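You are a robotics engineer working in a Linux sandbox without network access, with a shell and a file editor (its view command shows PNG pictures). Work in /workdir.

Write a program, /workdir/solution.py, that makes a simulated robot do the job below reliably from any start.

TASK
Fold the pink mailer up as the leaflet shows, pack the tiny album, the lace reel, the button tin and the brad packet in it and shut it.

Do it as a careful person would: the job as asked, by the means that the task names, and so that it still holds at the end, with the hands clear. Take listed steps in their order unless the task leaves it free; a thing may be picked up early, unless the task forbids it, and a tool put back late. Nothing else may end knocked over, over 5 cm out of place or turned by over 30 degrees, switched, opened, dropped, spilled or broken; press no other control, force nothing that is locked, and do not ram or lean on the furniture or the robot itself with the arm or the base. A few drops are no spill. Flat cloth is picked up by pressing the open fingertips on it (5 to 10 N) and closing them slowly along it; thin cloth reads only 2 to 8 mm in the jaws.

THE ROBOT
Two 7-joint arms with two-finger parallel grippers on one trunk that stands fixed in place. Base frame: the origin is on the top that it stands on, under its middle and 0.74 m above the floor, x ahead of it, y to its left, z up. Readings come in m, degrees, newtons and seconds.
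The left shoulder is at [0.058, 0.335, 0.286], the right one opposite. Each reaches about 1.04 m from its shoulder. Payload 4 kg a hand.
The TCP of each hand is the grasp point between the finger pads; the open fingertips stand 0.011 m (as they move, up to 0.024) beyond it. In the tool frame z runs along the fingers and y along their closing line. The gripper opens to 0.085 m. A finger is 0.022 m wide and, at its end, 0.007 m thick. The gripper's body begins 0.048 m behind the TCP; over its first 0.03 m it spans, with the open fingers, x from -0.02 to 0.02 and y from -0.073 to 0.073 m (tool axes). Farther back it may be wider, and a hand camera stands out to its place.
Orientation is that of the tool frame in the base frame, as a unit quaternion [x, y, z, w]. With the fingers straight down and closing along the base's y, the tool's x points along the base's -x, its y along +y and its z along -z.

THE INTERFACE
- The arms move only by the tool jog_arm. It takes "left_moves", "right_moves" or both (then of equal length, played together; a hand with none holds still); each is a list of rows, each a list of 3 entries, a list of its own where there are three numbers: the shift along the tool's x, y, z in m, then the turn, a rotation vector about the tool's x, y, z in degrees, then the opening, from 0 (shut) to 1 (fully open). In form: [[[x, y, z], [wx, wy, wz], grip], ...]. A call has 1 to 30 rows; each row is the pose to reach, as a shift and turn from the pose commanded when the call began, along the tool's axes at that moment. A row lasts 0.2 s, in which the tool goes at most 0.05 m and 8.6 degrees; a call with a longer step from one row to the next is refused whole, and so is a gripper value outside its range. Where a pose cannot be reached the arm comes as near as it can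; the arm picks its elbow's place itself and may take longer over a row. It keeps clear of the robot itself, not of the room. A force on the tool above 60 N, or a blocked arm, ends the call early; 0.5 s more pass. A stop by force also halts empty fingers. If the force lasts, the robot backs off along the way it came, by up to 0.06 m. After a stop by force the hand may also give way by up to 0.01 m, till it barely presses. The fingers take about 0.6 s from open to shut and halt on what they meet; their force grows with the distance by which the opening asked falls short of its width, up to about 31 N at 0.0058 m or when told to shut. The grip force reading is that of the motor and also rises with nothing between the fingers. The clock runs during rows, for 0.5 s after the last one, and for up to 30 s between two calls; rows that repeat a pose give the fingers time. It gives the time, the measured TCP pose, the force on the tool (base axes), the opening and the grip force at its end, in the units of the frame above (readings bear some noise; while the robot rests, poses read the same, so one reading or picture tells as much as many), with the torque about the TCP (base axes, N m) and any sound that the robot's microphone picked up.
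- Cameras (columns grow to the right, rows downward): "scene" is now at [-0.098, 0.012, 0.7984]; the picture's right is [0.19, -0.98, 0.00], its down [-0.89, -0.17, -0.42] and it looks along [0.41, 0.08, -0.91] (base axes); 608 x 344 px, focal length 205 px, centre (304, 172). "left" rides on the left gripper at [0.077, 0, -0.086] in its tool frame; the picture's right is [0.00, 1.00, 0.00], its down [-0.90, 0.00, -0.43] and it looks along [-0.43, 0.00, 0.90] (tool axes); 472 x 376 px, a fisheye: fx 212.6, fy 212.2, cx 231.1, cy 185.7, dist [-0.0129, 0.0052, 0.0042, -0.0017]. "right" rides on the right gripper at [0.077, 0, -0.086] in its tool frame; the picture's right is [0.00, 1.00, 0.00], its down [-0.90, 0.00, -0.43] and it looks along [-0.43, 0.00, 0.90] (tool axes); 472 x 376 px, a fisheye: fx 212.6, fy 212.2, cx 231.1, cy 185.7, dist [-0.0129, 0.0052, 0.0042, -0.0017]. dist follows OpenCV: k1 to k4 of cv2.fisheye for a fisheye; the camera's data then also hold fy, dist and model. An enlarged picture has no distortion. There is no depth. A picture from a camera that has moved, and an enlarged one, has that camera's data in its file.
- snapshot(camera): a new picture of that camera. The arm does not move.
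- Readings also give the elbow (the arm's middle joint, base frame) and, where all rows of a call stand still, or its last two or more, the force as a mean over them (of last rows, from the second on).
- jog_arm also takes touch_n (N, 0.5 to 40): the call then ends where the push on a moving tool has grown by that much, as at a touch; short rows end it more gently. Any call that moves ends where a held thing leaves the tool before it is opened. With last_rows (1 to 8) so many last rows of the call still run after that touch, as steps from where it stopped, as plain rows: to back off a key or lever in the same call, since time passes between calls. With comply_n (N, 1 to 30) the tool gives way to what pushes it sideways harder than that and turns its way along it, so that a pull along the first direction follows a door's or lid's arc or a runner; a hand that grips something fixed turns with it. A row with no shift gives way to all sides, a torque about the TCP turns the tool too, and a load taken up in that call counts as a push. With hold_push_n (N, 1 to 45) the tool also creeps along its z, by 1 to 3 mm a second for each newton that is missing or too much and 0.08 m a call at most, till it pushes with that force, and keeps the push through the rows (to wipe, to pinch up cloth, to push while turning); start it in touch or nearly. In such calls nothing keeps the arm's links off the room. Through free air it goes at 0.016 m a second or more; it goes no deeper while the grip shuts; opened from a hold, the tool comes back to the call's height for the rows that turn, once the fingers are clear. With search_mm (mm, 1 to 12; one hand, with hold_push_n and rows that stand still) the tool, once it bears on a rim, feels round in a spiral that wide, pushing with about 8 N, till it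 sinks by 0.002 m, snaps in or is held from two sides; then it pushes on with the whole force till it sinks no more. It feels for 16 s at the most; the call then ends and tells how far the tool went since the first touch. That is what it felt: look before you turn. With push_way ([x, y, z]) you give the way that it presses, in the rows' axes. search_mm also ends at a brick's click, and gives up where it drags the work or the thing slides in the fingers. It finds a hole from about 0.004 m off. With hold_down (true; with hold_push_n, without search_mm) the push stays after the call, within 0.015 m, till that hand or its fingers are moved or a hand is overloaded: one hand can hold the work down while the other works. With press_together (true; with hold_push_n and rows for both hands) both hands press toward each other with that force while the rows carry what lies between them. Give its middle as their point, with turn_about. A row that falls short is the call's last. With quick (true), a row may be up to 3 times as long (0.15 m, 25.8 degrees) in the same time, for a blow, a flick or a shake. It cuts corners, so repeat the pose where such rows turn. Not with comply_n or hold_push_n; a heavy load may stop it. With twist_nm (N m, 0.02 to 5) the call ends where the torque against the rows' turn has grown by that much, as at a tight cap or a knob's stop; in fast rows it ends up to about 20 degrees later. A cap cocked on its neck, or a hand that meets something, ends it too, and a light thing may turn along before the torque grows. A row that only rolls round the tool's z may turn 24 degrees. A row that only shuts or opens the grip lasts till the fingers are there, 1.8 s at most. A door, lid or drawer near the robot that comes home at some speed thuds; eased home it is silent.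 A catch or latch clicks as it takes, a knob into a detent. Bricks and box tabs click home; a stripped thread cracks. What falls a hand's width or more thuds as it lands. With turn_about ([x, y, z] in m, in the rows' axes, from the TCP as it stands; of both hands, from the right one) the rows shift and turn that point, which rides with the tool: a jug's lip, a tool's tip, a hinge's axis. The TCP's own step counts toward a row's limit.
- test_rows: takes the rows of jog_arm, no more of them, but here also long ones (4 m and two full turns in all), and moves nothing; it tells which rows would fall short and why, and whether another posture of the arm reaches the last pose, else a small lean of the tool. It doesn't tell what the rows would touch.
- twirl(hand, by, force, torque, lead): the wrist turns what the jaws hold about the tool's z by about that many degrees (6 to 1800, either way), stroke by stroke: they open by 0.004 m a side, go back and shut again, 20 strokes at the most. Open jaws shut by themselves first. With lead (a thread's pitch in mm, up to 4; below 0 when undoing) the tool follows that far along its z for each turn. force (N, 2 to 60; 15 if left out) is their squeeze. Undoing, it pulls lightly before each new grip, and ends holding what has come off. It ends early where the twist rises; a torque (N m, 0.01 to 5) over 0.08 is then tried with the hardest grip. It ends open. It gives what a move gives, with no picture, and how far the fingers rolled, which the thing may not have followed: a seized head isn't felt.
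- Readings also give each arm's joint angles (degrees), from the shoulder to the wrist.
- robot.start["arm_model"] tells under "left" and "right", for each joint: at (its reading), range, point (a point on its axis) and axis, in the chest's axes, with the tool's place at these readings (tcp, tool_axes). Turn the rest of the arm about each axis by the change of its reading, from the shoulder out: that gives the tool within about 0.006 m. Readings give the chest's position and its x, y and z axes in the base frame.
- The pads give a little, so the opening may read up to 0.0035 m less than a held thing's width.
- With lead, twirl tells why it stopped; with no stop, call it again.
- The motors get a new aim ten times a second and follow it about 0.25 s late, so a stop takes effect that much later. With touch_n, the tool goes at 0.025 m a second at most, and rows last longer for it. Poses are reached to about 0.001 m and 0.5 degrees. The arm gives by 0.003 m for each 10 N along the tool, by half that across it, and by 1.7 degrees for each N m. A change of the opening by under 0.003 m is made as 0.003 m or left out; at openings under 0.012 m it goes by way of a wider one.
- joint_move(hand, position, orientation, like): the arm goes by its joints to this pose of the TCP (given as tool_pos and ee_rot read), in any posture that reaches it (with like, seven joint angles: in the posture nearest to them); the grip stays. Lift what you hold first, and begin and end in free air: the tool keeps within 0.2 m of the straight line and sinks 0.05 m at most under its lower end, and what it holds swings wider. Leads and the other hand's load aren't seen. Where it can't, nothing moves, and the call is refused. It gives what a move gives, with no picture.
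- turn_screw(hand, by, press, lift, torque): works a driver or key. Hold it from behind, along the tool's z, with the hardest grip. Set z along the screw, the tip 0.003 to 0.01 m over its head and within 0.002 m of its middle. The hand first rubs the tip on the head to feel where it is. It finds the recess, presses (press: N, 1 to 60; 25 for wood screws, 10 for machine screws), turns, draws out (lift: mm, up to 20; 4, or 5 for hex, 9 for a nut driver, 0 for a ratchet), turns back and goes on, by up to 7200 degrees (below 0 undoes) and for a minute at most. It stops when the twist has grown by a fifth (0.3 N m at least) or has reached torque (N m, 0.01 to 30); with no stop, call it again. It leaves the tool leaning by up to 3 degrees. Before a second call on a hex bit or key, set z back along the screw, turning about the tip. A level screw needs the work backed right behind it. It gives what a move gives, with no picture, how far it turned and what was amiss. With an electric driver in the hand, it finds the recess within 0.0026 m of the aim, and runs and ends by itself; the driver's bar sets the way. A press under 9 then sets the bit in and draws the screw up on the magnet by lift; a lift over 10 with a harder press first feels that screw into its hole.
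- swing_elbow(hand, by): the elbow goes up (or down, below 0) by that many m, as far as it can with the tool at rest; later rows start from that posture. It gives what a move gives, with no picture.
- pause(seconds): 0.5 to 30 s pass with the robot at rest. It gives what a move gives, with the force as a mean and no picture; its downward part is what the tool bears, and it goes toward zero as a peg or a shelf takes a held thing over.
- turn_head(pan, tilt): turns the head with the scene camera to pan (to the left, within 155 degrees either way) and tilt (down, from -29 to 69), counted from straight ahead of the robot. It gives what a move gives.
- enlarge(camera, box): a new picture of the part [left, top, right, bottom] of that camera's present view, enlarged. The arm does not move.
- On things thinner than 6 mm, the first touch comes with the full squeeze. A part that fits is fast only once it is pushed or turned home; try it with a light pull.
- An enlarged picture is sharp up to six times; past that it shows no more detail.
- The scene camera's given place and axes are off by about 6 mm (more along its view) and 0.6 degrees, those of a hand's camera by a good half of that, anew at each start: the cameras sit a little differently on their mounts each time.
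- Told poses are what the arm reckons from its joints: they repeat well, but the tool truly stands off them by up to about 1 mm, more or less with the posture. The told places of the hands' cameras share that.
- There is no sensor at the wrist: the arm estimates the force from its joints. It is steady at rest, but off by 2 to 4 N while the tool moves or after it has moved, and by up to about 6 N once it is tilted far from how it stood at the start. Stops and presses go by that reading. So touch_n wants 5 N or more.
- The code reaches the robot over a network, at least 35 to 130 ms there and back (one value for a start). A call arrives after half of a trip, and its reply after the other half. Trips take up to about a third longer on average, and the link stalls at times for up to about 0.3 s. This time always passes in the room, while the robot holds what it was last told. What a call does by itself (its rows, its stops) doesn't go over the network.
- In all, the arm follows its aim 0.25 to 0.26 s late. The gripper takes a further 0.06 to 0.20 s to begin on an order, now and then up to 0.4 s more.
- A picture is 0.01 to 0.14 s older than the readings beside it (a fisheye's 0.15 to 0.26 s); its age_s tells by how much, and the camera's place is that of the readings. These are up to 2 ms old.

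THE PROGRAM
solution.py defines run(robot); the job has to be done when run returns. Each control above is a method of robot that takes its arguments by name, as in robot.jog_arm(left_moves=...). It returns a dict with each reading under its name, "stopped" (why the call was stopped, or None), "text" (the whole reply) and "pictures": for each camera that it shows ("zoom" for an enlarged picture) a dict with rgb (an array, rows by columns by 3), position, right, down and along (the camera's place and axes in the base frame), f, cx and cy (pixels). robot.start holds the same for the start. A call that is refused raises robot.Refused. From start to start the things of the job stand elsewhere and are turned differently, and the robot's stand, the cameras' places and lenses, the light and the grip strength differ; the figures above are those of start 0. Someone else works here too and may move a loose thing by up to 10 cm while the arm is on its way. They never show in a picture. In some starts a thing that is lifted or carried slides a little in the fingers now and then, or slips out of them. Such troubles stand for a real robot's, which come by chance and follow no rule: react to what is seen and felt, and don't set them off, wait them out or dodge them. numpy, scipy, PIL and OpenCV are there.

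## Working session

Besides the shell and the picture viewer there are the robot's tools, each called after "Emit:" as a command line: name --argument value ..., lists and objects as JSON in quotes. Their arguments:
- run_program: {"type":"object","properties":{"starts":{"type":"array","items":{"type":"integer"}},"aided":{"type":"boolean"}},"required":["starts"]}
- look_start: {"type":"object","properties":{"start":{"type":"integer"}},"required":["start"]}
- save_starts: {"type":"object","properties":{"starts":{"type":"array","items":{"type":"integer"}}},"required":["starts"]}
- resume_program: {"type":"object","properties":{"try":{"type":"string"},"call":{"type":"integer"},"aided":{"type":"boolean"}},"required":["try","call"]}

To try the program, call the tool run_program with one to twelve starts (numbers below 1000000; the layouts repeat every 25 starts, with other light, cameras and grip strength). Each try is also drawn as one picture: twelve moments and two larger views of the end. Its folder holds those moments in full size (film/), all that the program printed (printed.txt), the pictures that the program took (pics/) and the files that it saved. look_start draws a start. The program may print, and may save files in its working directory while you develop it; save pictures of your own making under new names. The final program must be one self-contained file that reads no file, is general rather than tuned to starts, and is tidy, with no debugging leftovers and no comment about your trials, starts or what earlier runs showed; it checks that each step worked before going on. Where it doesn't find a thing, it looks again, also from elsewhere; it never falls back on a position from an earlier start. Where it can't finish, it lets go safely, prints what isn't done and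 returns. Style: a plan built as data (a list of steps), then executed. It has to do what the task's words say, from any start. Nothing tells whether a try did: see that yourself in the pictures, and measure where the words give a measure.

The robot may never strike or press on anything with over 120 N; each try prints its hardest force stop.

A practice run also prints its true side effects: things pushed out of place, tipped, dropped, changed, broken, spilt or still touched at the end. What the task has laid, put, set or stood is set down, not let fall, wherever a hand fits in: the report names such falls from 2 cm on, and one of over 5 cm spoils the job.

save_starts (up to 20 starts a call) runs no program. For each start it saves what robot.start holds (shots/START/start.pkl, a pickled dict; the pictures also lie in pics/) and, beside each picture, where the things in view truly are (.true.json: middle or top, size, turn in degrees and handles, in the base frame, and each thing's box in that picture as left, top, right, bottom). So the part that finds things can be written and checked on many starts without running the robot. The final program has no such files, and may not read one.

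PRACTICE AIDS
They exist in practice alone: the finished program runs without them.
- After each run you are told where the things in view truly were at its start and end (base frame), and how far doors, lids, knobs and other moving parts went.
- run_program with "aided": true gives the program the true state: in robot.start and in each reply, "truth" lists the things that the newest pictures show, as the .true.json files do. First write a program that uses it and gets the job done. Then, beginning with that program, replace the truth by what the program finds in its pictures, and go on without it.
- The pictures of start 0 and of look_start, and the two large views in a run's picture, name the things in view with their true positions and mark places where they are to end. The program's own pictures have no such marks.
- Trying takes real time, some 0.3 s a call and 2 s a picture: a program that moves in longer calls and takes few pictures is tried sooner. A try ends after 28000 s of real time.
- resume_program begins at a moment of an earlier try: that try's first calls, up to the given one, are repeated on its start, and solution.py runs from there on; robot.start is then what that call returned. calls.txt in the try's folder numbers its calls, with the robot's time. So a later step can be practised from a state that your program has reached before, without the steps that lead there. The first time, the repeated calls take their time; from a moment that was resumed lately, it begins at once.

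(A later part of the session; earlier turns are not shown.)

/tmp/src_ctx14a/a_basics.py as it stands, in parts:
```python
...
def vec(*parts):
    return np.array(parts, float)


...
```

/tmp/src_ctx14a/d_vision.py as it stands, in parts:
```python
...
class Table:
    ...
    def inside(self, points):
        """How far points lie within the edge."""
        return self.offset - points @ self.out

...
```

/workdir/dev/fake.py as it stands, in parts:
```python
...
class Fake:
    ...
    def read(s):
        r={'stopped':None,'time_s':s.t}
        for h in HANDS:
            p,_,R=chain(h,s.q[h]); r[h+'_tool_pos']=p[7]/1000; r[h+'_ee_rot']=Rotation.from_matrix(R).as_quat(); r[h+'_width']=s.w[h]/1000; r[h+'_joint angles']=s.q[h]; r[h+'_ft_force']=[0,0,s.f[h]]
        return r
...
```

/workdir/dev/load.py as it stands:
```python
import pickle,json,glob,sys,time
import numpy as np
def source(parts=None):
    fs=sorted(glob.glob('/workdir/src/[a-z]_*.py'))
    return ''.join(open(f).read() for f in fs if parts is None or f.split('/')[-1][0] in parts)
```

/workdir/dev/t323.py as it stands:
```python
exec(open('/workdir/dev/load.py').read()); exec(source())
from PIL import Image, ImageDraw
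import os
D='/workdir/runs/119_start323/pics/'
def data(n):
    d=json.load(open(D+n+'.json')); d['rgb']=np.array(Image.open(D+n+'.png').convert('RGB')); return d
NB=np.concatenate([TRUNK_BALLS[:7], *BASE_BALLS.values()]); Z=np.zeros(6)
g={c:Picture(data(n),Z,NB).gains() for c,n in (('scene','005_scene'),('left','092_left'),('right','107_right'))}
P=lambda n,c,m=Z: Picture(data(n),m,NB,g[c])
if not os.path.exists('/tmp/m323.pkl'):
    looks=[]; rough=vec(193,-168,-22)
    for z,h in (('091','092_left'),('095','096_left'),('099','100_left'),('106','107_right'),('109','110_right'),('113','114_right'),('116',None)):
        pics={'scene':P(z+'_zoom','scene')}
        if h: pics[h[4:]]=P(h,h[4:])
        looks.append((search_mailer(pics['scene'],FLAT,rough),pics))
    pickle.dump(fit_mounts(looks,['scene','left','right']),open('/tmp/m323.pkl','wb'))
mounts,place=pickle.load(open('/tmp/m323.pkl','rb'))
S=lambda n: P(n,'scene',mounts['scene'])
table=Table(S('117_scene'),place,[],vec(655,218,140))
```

Emit:
run_program --starts '[348,307,308,309,310,312]'

```text
start 348: the program ran to its end; ended at 1265 s after 579 calls; force stops 0; side effects: none; picture: runs/120_start348/film.png
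truly, at the start (base frame, m): pink mailer middle [0.193, -0.168, 0.002], turned -22.0 degrees; tiny album middle [0.565, -0.145, 0.014], turned 148.0 degrees; pink mailer inside top [0.194, -0.164, 0.003], turned -22.0 degrees; lace reel middle [0.495, -0.097, 0.014], turned 145.0 degrees; button tin middle [0.622, -0.063, 0.014], turned 137.0 degrees; brad packet middle [0.555, -0.016, 0.013], turned 141.0 degrees; wooden goods platter middle [0.561, -0.081, 0.005], turned 145.0 degrees; pink mailer right lid wing middle [0.378, -0.029, 0.002], turned to 0.2 degrees (shut 90.0, open 0.0); pink mailer right inner wall middle [0.39, -0.246, 0.002], turned to 0.0 degrees (shut 90.0, open 0.0); pink mailer right wall top middle [0.357, -0.233, 0.002], turned to 0.1 degrees (shut 90.0, open 0.0); pink mailer right front ear middle [0.282, -0.309, 0.002], turned to 0.0 degrees (shut 90.0, open 0.0); pink mailer tuck flap middle [0.299, 0.102, 0.002], turned to 0.0 degrees (shut 90.0, open 0.0); pink mailer right back ear middle [0.354, -0.127, 0.002], turned to 0.0 degrees (shut 90.0, open 0.0); pink mailer right outer wall middle [0.324, -0.22, 0.002], turned to 0.1 degrees (shut 90.0, open 0.0); mailer leaflet middle [0.225, -0.04, 0.136], turned -100.0 degrees; pink mailer lid middle [0.265, 0.015, 0.002], turned to -0.0 degrees (shut 90.0, open 0.0)
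truly, at the end (base frame, m): pink mailer middle [0.498, -0.324, 0.002], turned -91.0 degrees; pink mailer right wall top middle [0.496, -0.429, 0.066], turned to 92.3 degrees (shut 90.0, open 0.0); pink mailer lid middle [0.498, -0.324, 0.064], turned to 90.9 degrees (shut 90.0, open 0.0); pink mailer right lid wing middle [0.496, -0.419, 0.04], turned to 94.4 degrees (shut 90.0, open 0.0); pink mailer right outer wall middle [0.496, -0.432, 0.034], turned to 89.6 degrees (shut 90.0, open 0.0); pink mailer right inner wall middle [0.496, -0.425, 0.034], turned to 87.0 degrees (shut 90.0, open 0.0); pink mailer front wall middle [0.431, -0.323, 0.034], turned to 89.3 degrees (shut 90.0, open 0.0); pink mailer tuck flap middle [0.434, -0.323, 0.033], turned to 88.7 degrees (shut 90.0, open 0.0); pink mailer back wall middle [0.564, -0.324, 0.034], turned to 91.1 degrees (shut 90.0, open 0.0); pink mailer left wall top middle [0.499, -0.218, 0.066], turned to 92.1 degrees (shut 90.0, open 0.0); pink mailer left lid wing middle [0.499, -0.228, 0.04], turned to 94.1 degrees (shut 90.0, open 0.0); pink mailer left inner wall middle [0.499, -0.222, 0.034], turned to 87.3 degrees (shut 90.0, open 0.0); pink mailer left outer wall middle [0.499, -0.215, 0.034], turned to 89.6 degrees (shut 90.0, open 0.0)
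truly, parts that move: pink mailer right lid wing turns from 90 (shut) to 0 (open) degrees: 0.2 at the start, -22.7 to 165.1 on the way, 94.4 at the end; pink mailer right inner wall turns from 90 (shut) to 0 (open) degrees: 0 at the start, 0 to 124.9 on the way, 87 at the end; pink mailer right wall top turns from 90 (shut) to 0 (open) degrees: 0.1 at the start, 0 to 94.6 on the way, 92.3 at the end; pink mailer right front ear turns from 90 (shut) to 0 (open) degrees: 0 at the start, -78.6 to 152.5 on the way, 89.6 at the end; pink mailer tuck flap turns from 90 (shut) to 0 (open) degrees: 0 at the start, -1.3 to 124.4 on the way, 88.7 at the end; pink mailer right back ear turns from 90 (shut) to 0 (open) degrees: 0 at the start, -46.6 to 150 on the way, 89.6 at the end; pink mailer right outer wall turns from 90 (shut) to 0 (open) degrees: 0.1 at the start, -0.1 to 90.4 on the way, 89.6 at the end; pink mailer lid turns from 90 (shut) to 0 (open) degrees: -0 at the start, -6.8 to 90.9 on the way, 90.9 at the end
The mailer is folded, packed and shut.

start 307: the program ran to its end; ended at 978 s after 421 calls; force stops 0; side effects: none; picture: runs/120_start307/film.png
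truly, at the start (base frame, m): pink mailer middle [0.244, -0.297, 0.002], turned 88.0 degrees; tiny album middle [0.138, 0.115, 0.014], turned 89.0 degrees; pink mailer inside top [0.24, -0.297, 0.003], turned 88.0 degrees; lace reel middle [0.144, 0.2, 0.014], turned 86.0 degrees; button tin middle [0.238, 0.108, 0.014], turned 78.0 degrees; brad packet middle [0.244, 0.19, 0.013], turned 82.0 degrees; pink mailer front wall middle [0.343, -0.301, 0.002], turned to 0.0 degrees (shut 90.0, open 0.0); pink mailer left front ear middle [0.337, -0.436, 0.002], turned to -0.0 degrees (shut 90.0, open 0.0); wooden goods platter middle [0.191, 0.151, 0.005], turned 86.0 degrees; pink mailer right inner wall middle [0.252, -0.085, 0.002], turned to 0.0 degrees (shut 90.0, open 0.0); pink mailer right front ear middle [0.346, -0.166, 0.002], turned to -0.0 degrees (shut 90.0, open 0.0); pink mailer left outer wall middle [0.239, -0.438, 0.002], turned to 0.0 degrees (shut 90.0, open 0.0); pink mailer right wall top middle [0.25, -0.121, 0.002], turned to 0.0 degrees (shut 90.0, open 0.0); pink mailer left wall top middle [0.237, -0.474, 0.002], turned to 0.0 degrees (shut 90.0, open 0.0); pink mailer left inner wall middle [0.236, -0.509, 0.002], turned to 0.0 degrees (shut 90.0, open 0.0); pink mailer right outer wall middle [0.249, -0.157, 0.002], turned to 0.0 degrees (shut 90.0, open 0.0)
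truly, at the end (base frame, m): pink mailer right wall top middle [0.318, -0.313, 0.066], turned to 91.9 degrees (shut 90.0, open 0.0); pink mailer right lid wing middle [0.323, -0.304, 0.04], turned to 94.4 degrees (shut 90.0, open 0.0); pink mailer right outer wall middle [0.317, -0.316, 0.034], turned to 89.6 degrees (shut 90.0, open 0.0); pink mailer lid middle [0.371, -0.222, 0.064], turned to 90.9 degrees (shut 90.0, open 0.0); pink mailer right inner wall middle [0.32, -0.31, 0.034], turned to 87.5 degrees (shut 90.0, open 0.0); pink mailer back wall middle [0.428, -0.255, 0.034], turned to 91.1 degrees (shut 90.0, open 0.0); pink mailer left wall top middle [0.424, -0.131, 0.066], turned to 91.6 degrees (shut 90.0, open 0.0); pink mailer tuck flap middle [0.316, -0.19, 0.033], turned to 88.7 degrees (shut 90.0, open 0.0); pink mailer front wall middle [0.313, -0.189, 0.034], turned to 89.3 degrees (shut 90.0, open 0.0); pink mailer left lid wing middle [0.419, -0.139, 0.04], turned to 92.5 degrees (shut 90.0, open 0.0)
truly, parts that move: pink mailer front wall turns from 90 (shut) to 0 (open) degrees: 0 at the start, 0 to 160.5 on the way, 89.3 at the end; pink mailer left front ear turns from 90 (shut) to 0 (open) degrees: -0 at the start, -76.1 to 153.8 on the way, 89.6 at the end; pink mailer right inner wall turns from 90 (shut) to 0 (open) degrees: 0 at the start, 0 to 127 on the way, 87.5 at the end; pink mailer right front ear turns from 90 (shut) to 0 (open) degrees: -0 at the start, -76.1 to 152.4 on the way, 89.6 at the end; pink mailer left outer wall turns from 90 (shut) to 0 (open) degrees: 0 at the start, -0.1 to 90.4 on the way, 89.6 at the end; pink mailer right wall top turns from 90 (shut) to 0 (open) degrees: 0 at the start, -0.4 to 94.3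 on the way, 91.9 at the end; pink mailer left wall top turns from 90 (shut) to 0 (open) degrees: 0 at the start, 0 to 93.5 on the way, 91.6 at the end; pink mailer left inner wall turns from 90 (shut) to 0 (open) degrees: 0 at the start, 0 to 123.1 on the way, 87.8 at the end
The mailer is folded, packed and shut.

start 308: the program ran to its end; ended at 985 s after 409 calls; force stops 0; side effects: none; picture: runs/120_start308/film.png
truly, at the start (base frame, m): pink mailer middle [0.255, -0.185, 0.002], turned 75.0 degrees; tiny album middle [0.404, 0.219, 0.014], turned -82.0 degrees; pink mailer inside top [0.251, -0.184, 0.003], turned 75.0 degrees; lace reel middle [0.412, 0.134, 0.014], turned -85.0 degrees; button tin middle [0.304, 0.209, 0.014], turned -93.0 degrees; brad packet middle [0.312, 0.128, 0.013], turned -89.0 degrees; wooden goods platter middle [0.358, 0.174, 0.005], turned -85.0 degrees; pink mailer right front ear middle [0.384, -0.08, 0.002], turned to -0.0 degrees (shut 90.0, open 0.0); pink mailer right outer wall middle [0.291, -0.049, 0.002], turned to 0.0 degrees (shut 90.0, open 0.0); pink mailer right wall top middle [0.3, -0.014, 0.002], turned to 0.0 degrees (shut 90.0, open 0.0); pink mailer front wall middle [0.351, -0.21, 0.002], turned to 0.0 degrees (shut 90.0, open 0.0); pink mailer right inner wall middle [0.309, 0.02, 0.002], turned to 0.0 degrees (shut 90.0, open 0.0); pink mailer right back ear middle [0.195, -0.029, 0.002], turned to 0.0 degrees (shut 90.0, open 0.0); pink mailer back wall middle [0.159, -0.16, 0.002], turned to -0.0 degrees (shut 90.0, open 0.0); pink mailer left front ear middle [0.315, -0.34, 0.002], turned to -0.0 degrees (shut 90.0, open 0.0); pink mailer left outer wall middle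 [0.219, -0.321, 0.002], turned to 0.0 degrees (shut 90.0, open 0.0)
truly, at the end (base frame, m): pink mailer middle [0.42, -0.162, 0.002], turned -90.0 degrees; pink mailer right wall top middle [0.42, -0.267, 0.066], turned to 92.1 degrees (shut 90.0, open 0.0); pink mailer right outer wall middle [0.42, -0.27, 0.034], turned to 89.6 degrees (shut 90.0, open 0.0); pink mailer right lid wing middle [0.42, -0.258, 0.04], turned to 93.1 degrees (shut 90.0, open 0.0); pink mailer right inner wall middle [0.42, -0.263, 0.034], turned to 87.3 degrees (shut 90.0, open 0.0); pink mailer lid middle [0.421, -0.162, 0.064], turned to 90.9 degrees (shut 90.0, open 0.0); pink mailer back wall middle [0.486, -0.162, 0.034], turned to 91.1 degrees (shut 90.0, open 0.0); pink mailer front wall middle [0.354, -0.162, 0.034], turned to 89.2 degrees (shut 90.0, open 0.0); pink mailer tuck flap middle [0.357, -0.162, 0.033], turned to 88.8 degrees (shut 90.0, open 0.0)
truly, parts that move: pink mailer right front ear turns from 90 (shut) to 0 (open) degrees: -0 at the start, -76.1 to 156.1 on the way, 89.6 at the end; pink mailer right outer wall turns from 90 (shut) to 0 (open) degrees: 0 at the start, -0.1 to 90.5 on the way, 89.6 at the end; pink mailer right wall top turns from 90 (shut) to 0 (open) degrees: 0 at the start, -0.6 to 94.6 on the way, 92.1 at the end; pink mailer front wall turns from 90 (shut) to 0 (open) degrees: 0 at the start, 0 to 160.5 on the way, 89.2 at the end; pink mailer right inner wall turns from 90 (shut) to 0 (open) degrees: 0 at the start, 0 to 126.8 on the way, 87.3 at the end; pink mailer right back ear turns from 90 (shut) to 0 (open) degrees: 0 at the start, -31.6 to 148.8 on the way, 89.6 at the end; pink mailer back wall turns from 90 (shut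) to 0 (open) degrees: -0 at the start, -0.1 to 148.9 on the way, 91.1 at the end; pink mailer left front ear turns from 90 (shut) to 0 (open) degrees: -0 at the start, -76.1 to 153.1 on the way, 89.6 at the end
The mailer is folded, packed and shut.

start 309: the program ran to its end; ended at 1040 s after 429 calls; force stops 0; side effects: none; picture: runs/120_start309/film.png
truly, at the start (base frame, m): pink mailer middle [0.273, -0.261, 0.002], turned 69.0 degrees; tiny album middle [0.358, 0.177, 0.014], turned -149.0 degrees; pink mailer inside top [0.269, -0.259, 0.003], turned 69.0 degrees; lace reel middle [0.282, 0.137, 0.014], turned -152.0 degrees; button tin middle [0.311, 0.265, 0.014], turned -160.0 degrees; brad packet middle [0.238, 0.227, 0.013], turned -156.0 degrees; wooden goods platter middle [0.299, 0.202, 0.005], turned -152.0 degrees; pink mailer right front ear middle [0.413, -0.17, 0.002], turned to -0.0 degrees (shut 90.0, open 0.0); pink mailer right wall top middle [0.337, -0.096, 0.002], turned to 0.0 degrees (shut 90.0, open 0.0); pink mailer right inner wall middle [0.349, -0.063, 0.002], turned to 0.0 degrees (shut 90.0, open 0.0); pink mailer right outer wall middle [0.324, -0.129, 0.002], turned to 0.0 degrees (shut 90.0, open 0.0); pink mailer front wall middle [0.365, -0.296, 0.002], turned to 0.0 degrees (shut 90.0, open 0.0); pink mailer right back ear middle [0.23, -0.1, 0.002], turned to 0.0 degrees (shut 90.0, open 0.0); pink mailer back wall middle [0.181, -0.225, 0.002], turned to -0.0 degrees (shut 90.0, open 0.0)
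truly, at the end (base frame, m): pink mailer middle [0.371, -0.261, 0.002], turned -130.0 degrees; pink mailer right wall top middle [0.303, -0.341, 0.066], turned to 92.1 degrees (shut 90.0, open 0.0); pink mailer lid middle [0.371, -0.261, 0.064], turned to 90.8 degrees (shut 90.0, open 0.0); pink mailer back wall middle [0.421, -0.304, 0.034], turned to 91.1 degrees (shut 90.0, open 0.0); pink mailer right lid wing middle [0.309, -0.333, 0.04], turned to 94.0 degrees (shut 90.0, open 0.0); pink mailer right inner wall middle [0.305, -0.338, 0.034], turned to 87.2 degrees (shut 90.0, open 0.0); pink mailer right outer wall middle [0.301, -0.344, 0.034], turned to 89.6 degrees (shut 90.0, open 0.0); pink mailer left wall top middle [0.439, -0.181, 0.067], turned to 90.6 degrees (shut 90.0, open 0.0); pink mailer left lid wing middle [0.433, -0.188, 0.04], turned to 92.5 degrees (shut 90.0, open 0.0); pink mailer tuck flap middle [0.322, -0.22, 0.033], turned to 88.8 degrees (shut 90.0, open 0.0); pink mailer front wall middle [0.32, -0.218, 0.034], turned to 89.2 degrees (shut 90.0, open 0.0); pink mailer left inner wall middle [0.437, -0.184, 0.034], turned to 88.8 degrees (shut 90.0, open 0.0); pink mailer left outer wall middle [0.441, -0.178, 0.034], turned to 89.6 degrees (shut 90.0, open 0.0)
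truly, parts that move: pink mailer right front ear turns from 90 (shut) to 0 (open) degrees: -0 at the start, -76.2 to 151.8 on the way, 89.6 at the end; pink mailer right wall top turns from 90 (shut) to 0 (open) degrees: 0 at the start, -0.4 to 94.1 on the way, 92.1 at the end; pink mailer right inner wall turns from 90 (shut) to 0 (open) degrees: 0 at the start, 0 to 125.7 on the way, 87.2 at the end; pink mailer right outer wall turns from 90 (shut) to 0 (open) degrees: 0 at the start, -0.1 to 90.4 on the way, 89.6 at the end; pink mailer front wall turns from 90 (shut) to 0 (open) degrees: 0 at the start, 0 to 160.6 on the way, 89.2 at the end; pink mailer right back ear turns from 90 (shut) to 0 (open) degrees: 0 at the start, -17.7 to 147.9 on the way, 89.6 at the end; pink mailer back wall turns from 90 (shut) to 0 (open) degrees: -0 at the start, -0.3 to 143.8 on the way, 91.1 at the end; pink mailer left front ear turns from 90 (shut) to 0 (open) degrees: -0 at the start, -76.2 to 151.6 on the way, 89.6 at the end
The mailer is folded, packed and shut.

start 310: the program ran to its end; ended at 1048 s after 443 calls; force stops 0; side effects: none; picture: runs/120_start310/film.png
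truly, at the start (base frame, m): pink mailer middle [0.2, -0.165, 0.002], turned -176.0 degrees; tiny album middle [0.226, 0.107, 0.014], turned 51.0 degrees; pink mailer inside top [0.2, -0.169, 0.003], turned -176.0 degrees; lace reel middle [0.283, 0.171, 0.014], turned 48.0 degrees; button tin middle [0.3, 0.041, 0.014], turned 40.0 degrees; brad packet middle [0.355, 0.102, 0.013], turned 44.0 degrees; wooden goods platter middle [0.29, 0.104, 0.005], turned 48.0 degrees; pink mailer left front ear middle [0.328, -0.058, 0.002], turned to -0.0 degrees (shut 90.0, open 0.0); pink mailer left inner wall middle [0.412, -0.15, 0.002], turned to 0.0 degrees (shut 90.0, open 0.0); pink mailer left wall top middle [0.376, -0.153, 0.002], turned to 0.0 degrees (shut 90.0, open 0.0); pink mailer left outer wall middle [0.341, -0.155, 0.002], turned to -0.0 degrees (shut 90.0, open 0.0); pink mailer left back ear middle [0.341, -0.253, 0.002], turned to 0.0 degrees (shut 90.0, open 0.0); pink mailer front wall middle [0.193, -0.066, 0.002], turned to 0.0 degrees (shut 90.0, open 0.0); pink mailer left lid wing middle [0.334, -0.354, 0.002], turned to 0.0 degrees (shut 90.0, open 0.0); pink mailer back wall middle [0.207, -0.264, 0.002], turned to -0.0 degrees (shut 90.0, open 0.0); pink mailer lid middle [0.213, -0.361, 0.002], turned to 0.0 degrees (shut 90.0, open 0.0)
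truly, at the end (base frame, m): pink mailer middle [0.371, -0.262, 0.002], turned -130.0 degrees; pink mailer right wall top middle [0.303, -0.343, 0.066], turned to 91.9 degrees (shut 90.0, open 0.0); pink mailer lid middle [0.371, -0.263, 0.064], turned to 90.9 degrees (shut 90.0, open 0.0); pink mailer back wall middle [0.421, -0.305, 0.034], turned to 91.1 degrees (shut 90.0, open 0.0); pink mailer right lid wing middle [0.309, -0.335, 0.04], turned to 93.3 degrees (shut 90.0, open 0.0); pink mailer right inner wall middle [0.305, -0.34, 0.034], turned to 87.5 degrees (shut 90.0, open 0.0); pink mailer right outer wall middle [0.301, -0.345, 0.034], turned to 89.6 degrees (shut 90.0, open 0.0); pink mailer right front ear middle [0.275, -0.319, 0.033], turned to 89.6 degrees (shut 90.0, open 0.0); pink mailer left wall top middle [0.439, -0.182, 0.066], turned to 91.8 degrees (shut 90.0, open 0.0); pink mailer left lid wing middle [0.433, -0.189, 0.04], turned to 92.4 degrees (shut 90.0, open 0.0); pink mailer tuck flap middle [0.322, -0.221, 0.033], turned to 88.8 degrees (shut 90.0, open 0.0); pink mailer front wall middle [0.32, -0.219, 0.034], turned to 89.2 degrees (shut 90.0, open 0.0); pink mailer left inner wall middle [0.437, -0.185, 0.034], turned to 87.6 degrees (shut 90.0, open 0.0); pink mailer left outer wall middle [0.441, -0.18, 0.034], turned to 89.6 degrees (shut 90.0, open 0.0)
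truly, parts that move: pink mailer left front ear turns from 90 (shut) to 0 (open) degrees: -0 at the start, -76.7 to 152.6 on the way, 89.6 at the end; pink mailer left inner wall turns from 90 (shut) to 0 (open) degrees: 0 at the start, 0 to 123.6 on the way, 87.6 at the end; pink mailer left wall top turns from 90 (shut) to 0 (open) degrees: 0 at the start, 0 to 93.8 on the way, 91.8 at the end; pink mailer left outer wall turns from 90 (shut) to 0 (open) degrees: -0 at the start, -0.1 to 90.4 on the way, 89.6 at the end; pink mailer left back ear turns from 90 (shut) to 0 (open) degrees: 0 at the start, -27.8 to 150.2 on the way, 89.6 at the end; pink mailer front wall turns from 90 (shut) to 0 (open) degrees: 0 at the start, 0 to 160.7 on the way, 89.2 at the end; pink mailer left lid wing turns from 90 (shut) to 0 (open) degrees: 0 at the start, -22.2 to 160.1 on the way, 92.4 at the end; pink mailer back wall turns from 90 (shut) to 0 (open) degrees: -0 at the start, -0.2 to 147.8 on the way, 91.1 at the end
pack the button tin: the button tin is not in the fingers
The mailer is folded, packed and shut.

start 312: the program ran to its end; ended at 966 s after 406 calls; force stops 0; side effects: none; picture: runs/120_start312/film.png
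truly, at the start (base frame, m): pink mailer middle [0.299, -0.174, 0.002], turned 65.0 degrees; tiny album middle [0.253, 0.15, 0.014], turned 79.0 degrees; pink mailer inside top [0.295, -0.172, 0.003], turned 65.0 degrees; lace reel middle [0.274, 0.232, 0.014], turned 76.0 degrees; button tin middle [0.35, 0.125, 0.014], turned 68.0 degrees; brad packet middle [0.37, 0.205, 0.013], turned 72.0 degrees; pink mailer right front ear middle [0.444, -0.092, 0.002], turned to -0.0 degrees (shut 90.0, open 0.0); pink mailer right outer wall middle [0.358, -0.046, 0.002], turned to 0.0 degrees (shut 90.0, open 0.0); pink mailer right wall top middle [0.373, -0.013, 0.002], turned to 0.0 degrees (shut 90.0, open 0.0); pink mailer front wall middle [0.389, -0.215, 0.002], turned to 0.0 degrees (shut 90.0, open 0.0); pink mailer right inner wall middle [0.388, 0.019, 0.002], turned to 0.0 degrees (shut 90.0, open 0.0); pink mailer right back ear middle [0.267, -0.01, 0.002], turned to 0.0 degrees (shut 90.0, open 0.0); wooden goods platter middle [0.311, 0.176, 0.005], turned 76.0 degrees; pink mailer back wall middle [0.209, -0.132, 0.002], turned to -0.0 degrees (shut 90.0, open 0.0); pink mailer left front ear middle [0.332, -0.337, 0.002], turned to -0.0 degrees (shut 90.0, open 0.0); pink mailer left outer wall middle [0.24, -0.302, 0.002], turned to 0.0 degrees (shut 90.0, open 0.0)
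truly, at the end (base frame, m): pink mailer middle [0.421, -0.162, 0.002], turned -91.0 degrees; pink mailer right wall top middle [0.419, -0.267, 0.066], turned to 92.0 degrees (shut 90.0, open 0.0); pink mailer right outer wall middle [0.419, -0.27, 0.034], turned to 89.6 degrees (shut 90.0, open 0.0); pink mailer right lid wing middle [0.419, -0.256, 0.04], turned to 95.1 degrees (shut 90.0, open 0.0); pink mailer right inner wall middle [0.419, -0.263, 0.034], turned to 87.4 degrees (shut 90.0, open 0.0); pink mailer lid middle [0.421, -0.162, 0.064], turned to 90.8 degrees (shut 90.0, open 0.0); pink mailer back wall middle [0.487, -0.163, 0.034], turned to 91.1 degrees (shut 90.0, open 0.0); pink mailer front wall middle [0.354, -0.161, 0.034], turned to 89.2 degrees (shut 90.0, open 0.0); pink mailer tuck flap middle [0.357, -0.161, 0.033], turned to 88.8 degrees (shut 90.0, open 0.0)
truly, parts that move: pink mailer right front ear turns from 90 (shut) to 0 (open) degrees: -0 at the start, -76.8 to 154.2 on the way, 89.6 at the end; pink mailer right outer wall turns from 90 (shut) to 0 (open) degrees: 0 at the start, -0.1 to 90.4 on the way, 89.6 at the end; pink mailer right wall top turns from 90 (shut) to 0 (open) degrees: 0 at the start, -0.4 to 94.1 on the way, 92 at the end; pink mailer front wall turns from 90 (shut) to 0 (open) degrees: 0 at the start, 0 to 160.8 on the way, 89.2 at the end; pink mailer right inner wall turns from 90 (shut) to 0 (open) degrees: 0 at the start, 0 to 126.6 on the way, 87.4 at the end; pink mailer right back ear turns from 90 (shut) to 0 (open) degrees: 0 at the start, -27.7 to 149 on the way, 89.6 at the end; pink mailer back wall turns from 90 (shut) to 0 (open) degrees: -0 at the start, -0.1 to 147.3 on the way, 91.1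 at the end; pink mailer left front ear turns from 90 (shut) to 0 (open) degrees: -0 at the start, -76.8 to 151.1 on the way, 89.6 at the end
The mailer is folded, packed and shut.
```

```bash
cd /workdir && cat > dev/sheet.py <<'E'
import sys,glob
from PIL import Image, ImageDraw
import numpy as np
runs=sorted(glob.glob(f'/workdir/runs/{sys.argv[1]}_start*'))
W=Image.new('RGB',(400*4,226*((len(runs)+1)//2)))
for i,r in enumerate(runs):
    z=sorted(glob.glob(r+'/pics/*_zoom.png'))
    def score(f):
        a=np.array(Image.open(f).convert('RGB')).astype(float)+8; R,G,B=a[...,0],a[...,1],a[...,2]
        return min(((G>1.2*R)&(G>1.2*B)).sum(),((B>1.15*R)).sum(),((R>2.6*G)).sum())
    ok=[f for f in z[-16:] if score(f)>250]
    for k,f in enumerate((ok[-1] if ok else z[-12],z[-1])):
        im=Image.open(f).convert('RGB').resize((400,226)); ImageDraw.Draw(im).text((4,4),r.split('start')[1]+' '+f.split('/')[-1][:3],fill=(255,255,0))
        W.paste(im,(800*(i%2)+400*k,226*(i//2)))
W.save('/tmp/v.png')
E
python3 dev/sheet.py 120
```

```text
(no output)
```

View /tmp/v.png

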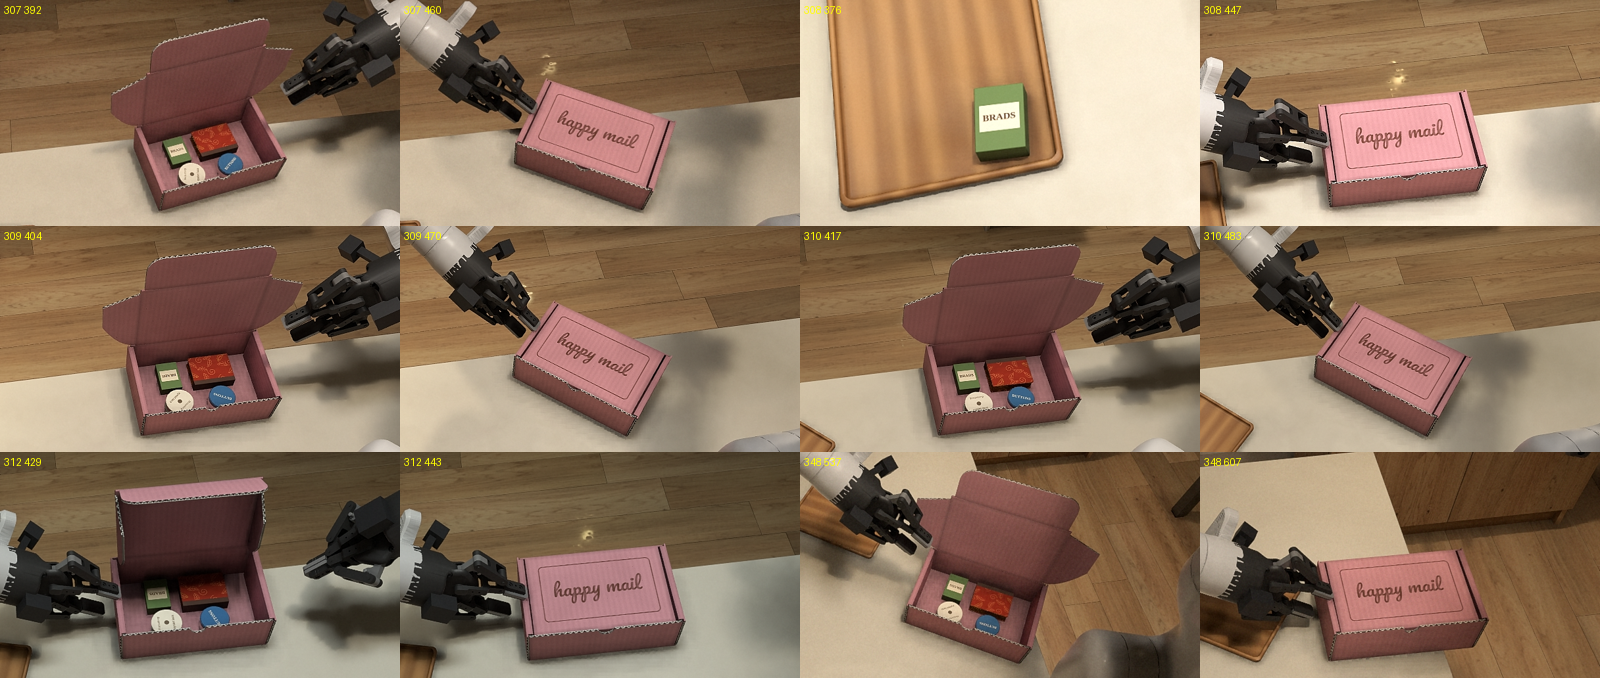

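```bash
cd /workdir && cat > /tmp/t6.py <<'E'
exec(open('/workdir/dev/t323.py').read())
print(table.out,table.offset,table.inside(vec(498,-324,0)),table.inside(vec(478,-323,0)))
E
python3 /tmp/t6.py; python3 - <<'E'
from PIL import Image
import glob
z=sorted(glob.glob('/workdir/runs/120_start308/pics/*_zoom.png'))
W=Image.new('RGB',(1216,344+300))
W.paste(Image.open(z[-8]).convert('RGB'),(0,0)); W.paste(Image.open(z[-4]).convert('RGB'),(608,0))
im=Image.open('/workdir/runs/120_start348/film.png').convert('RGB'); W.paste(im.crop((0,620,1280,1000)).resize((1010,300)),(0,344))
W.save('/tmp/v.png')
E
```

```text
[-0.0062216  -0.99998065  0.        ] 390.25203186957293 69.35666149088928 70.2322100559274
```

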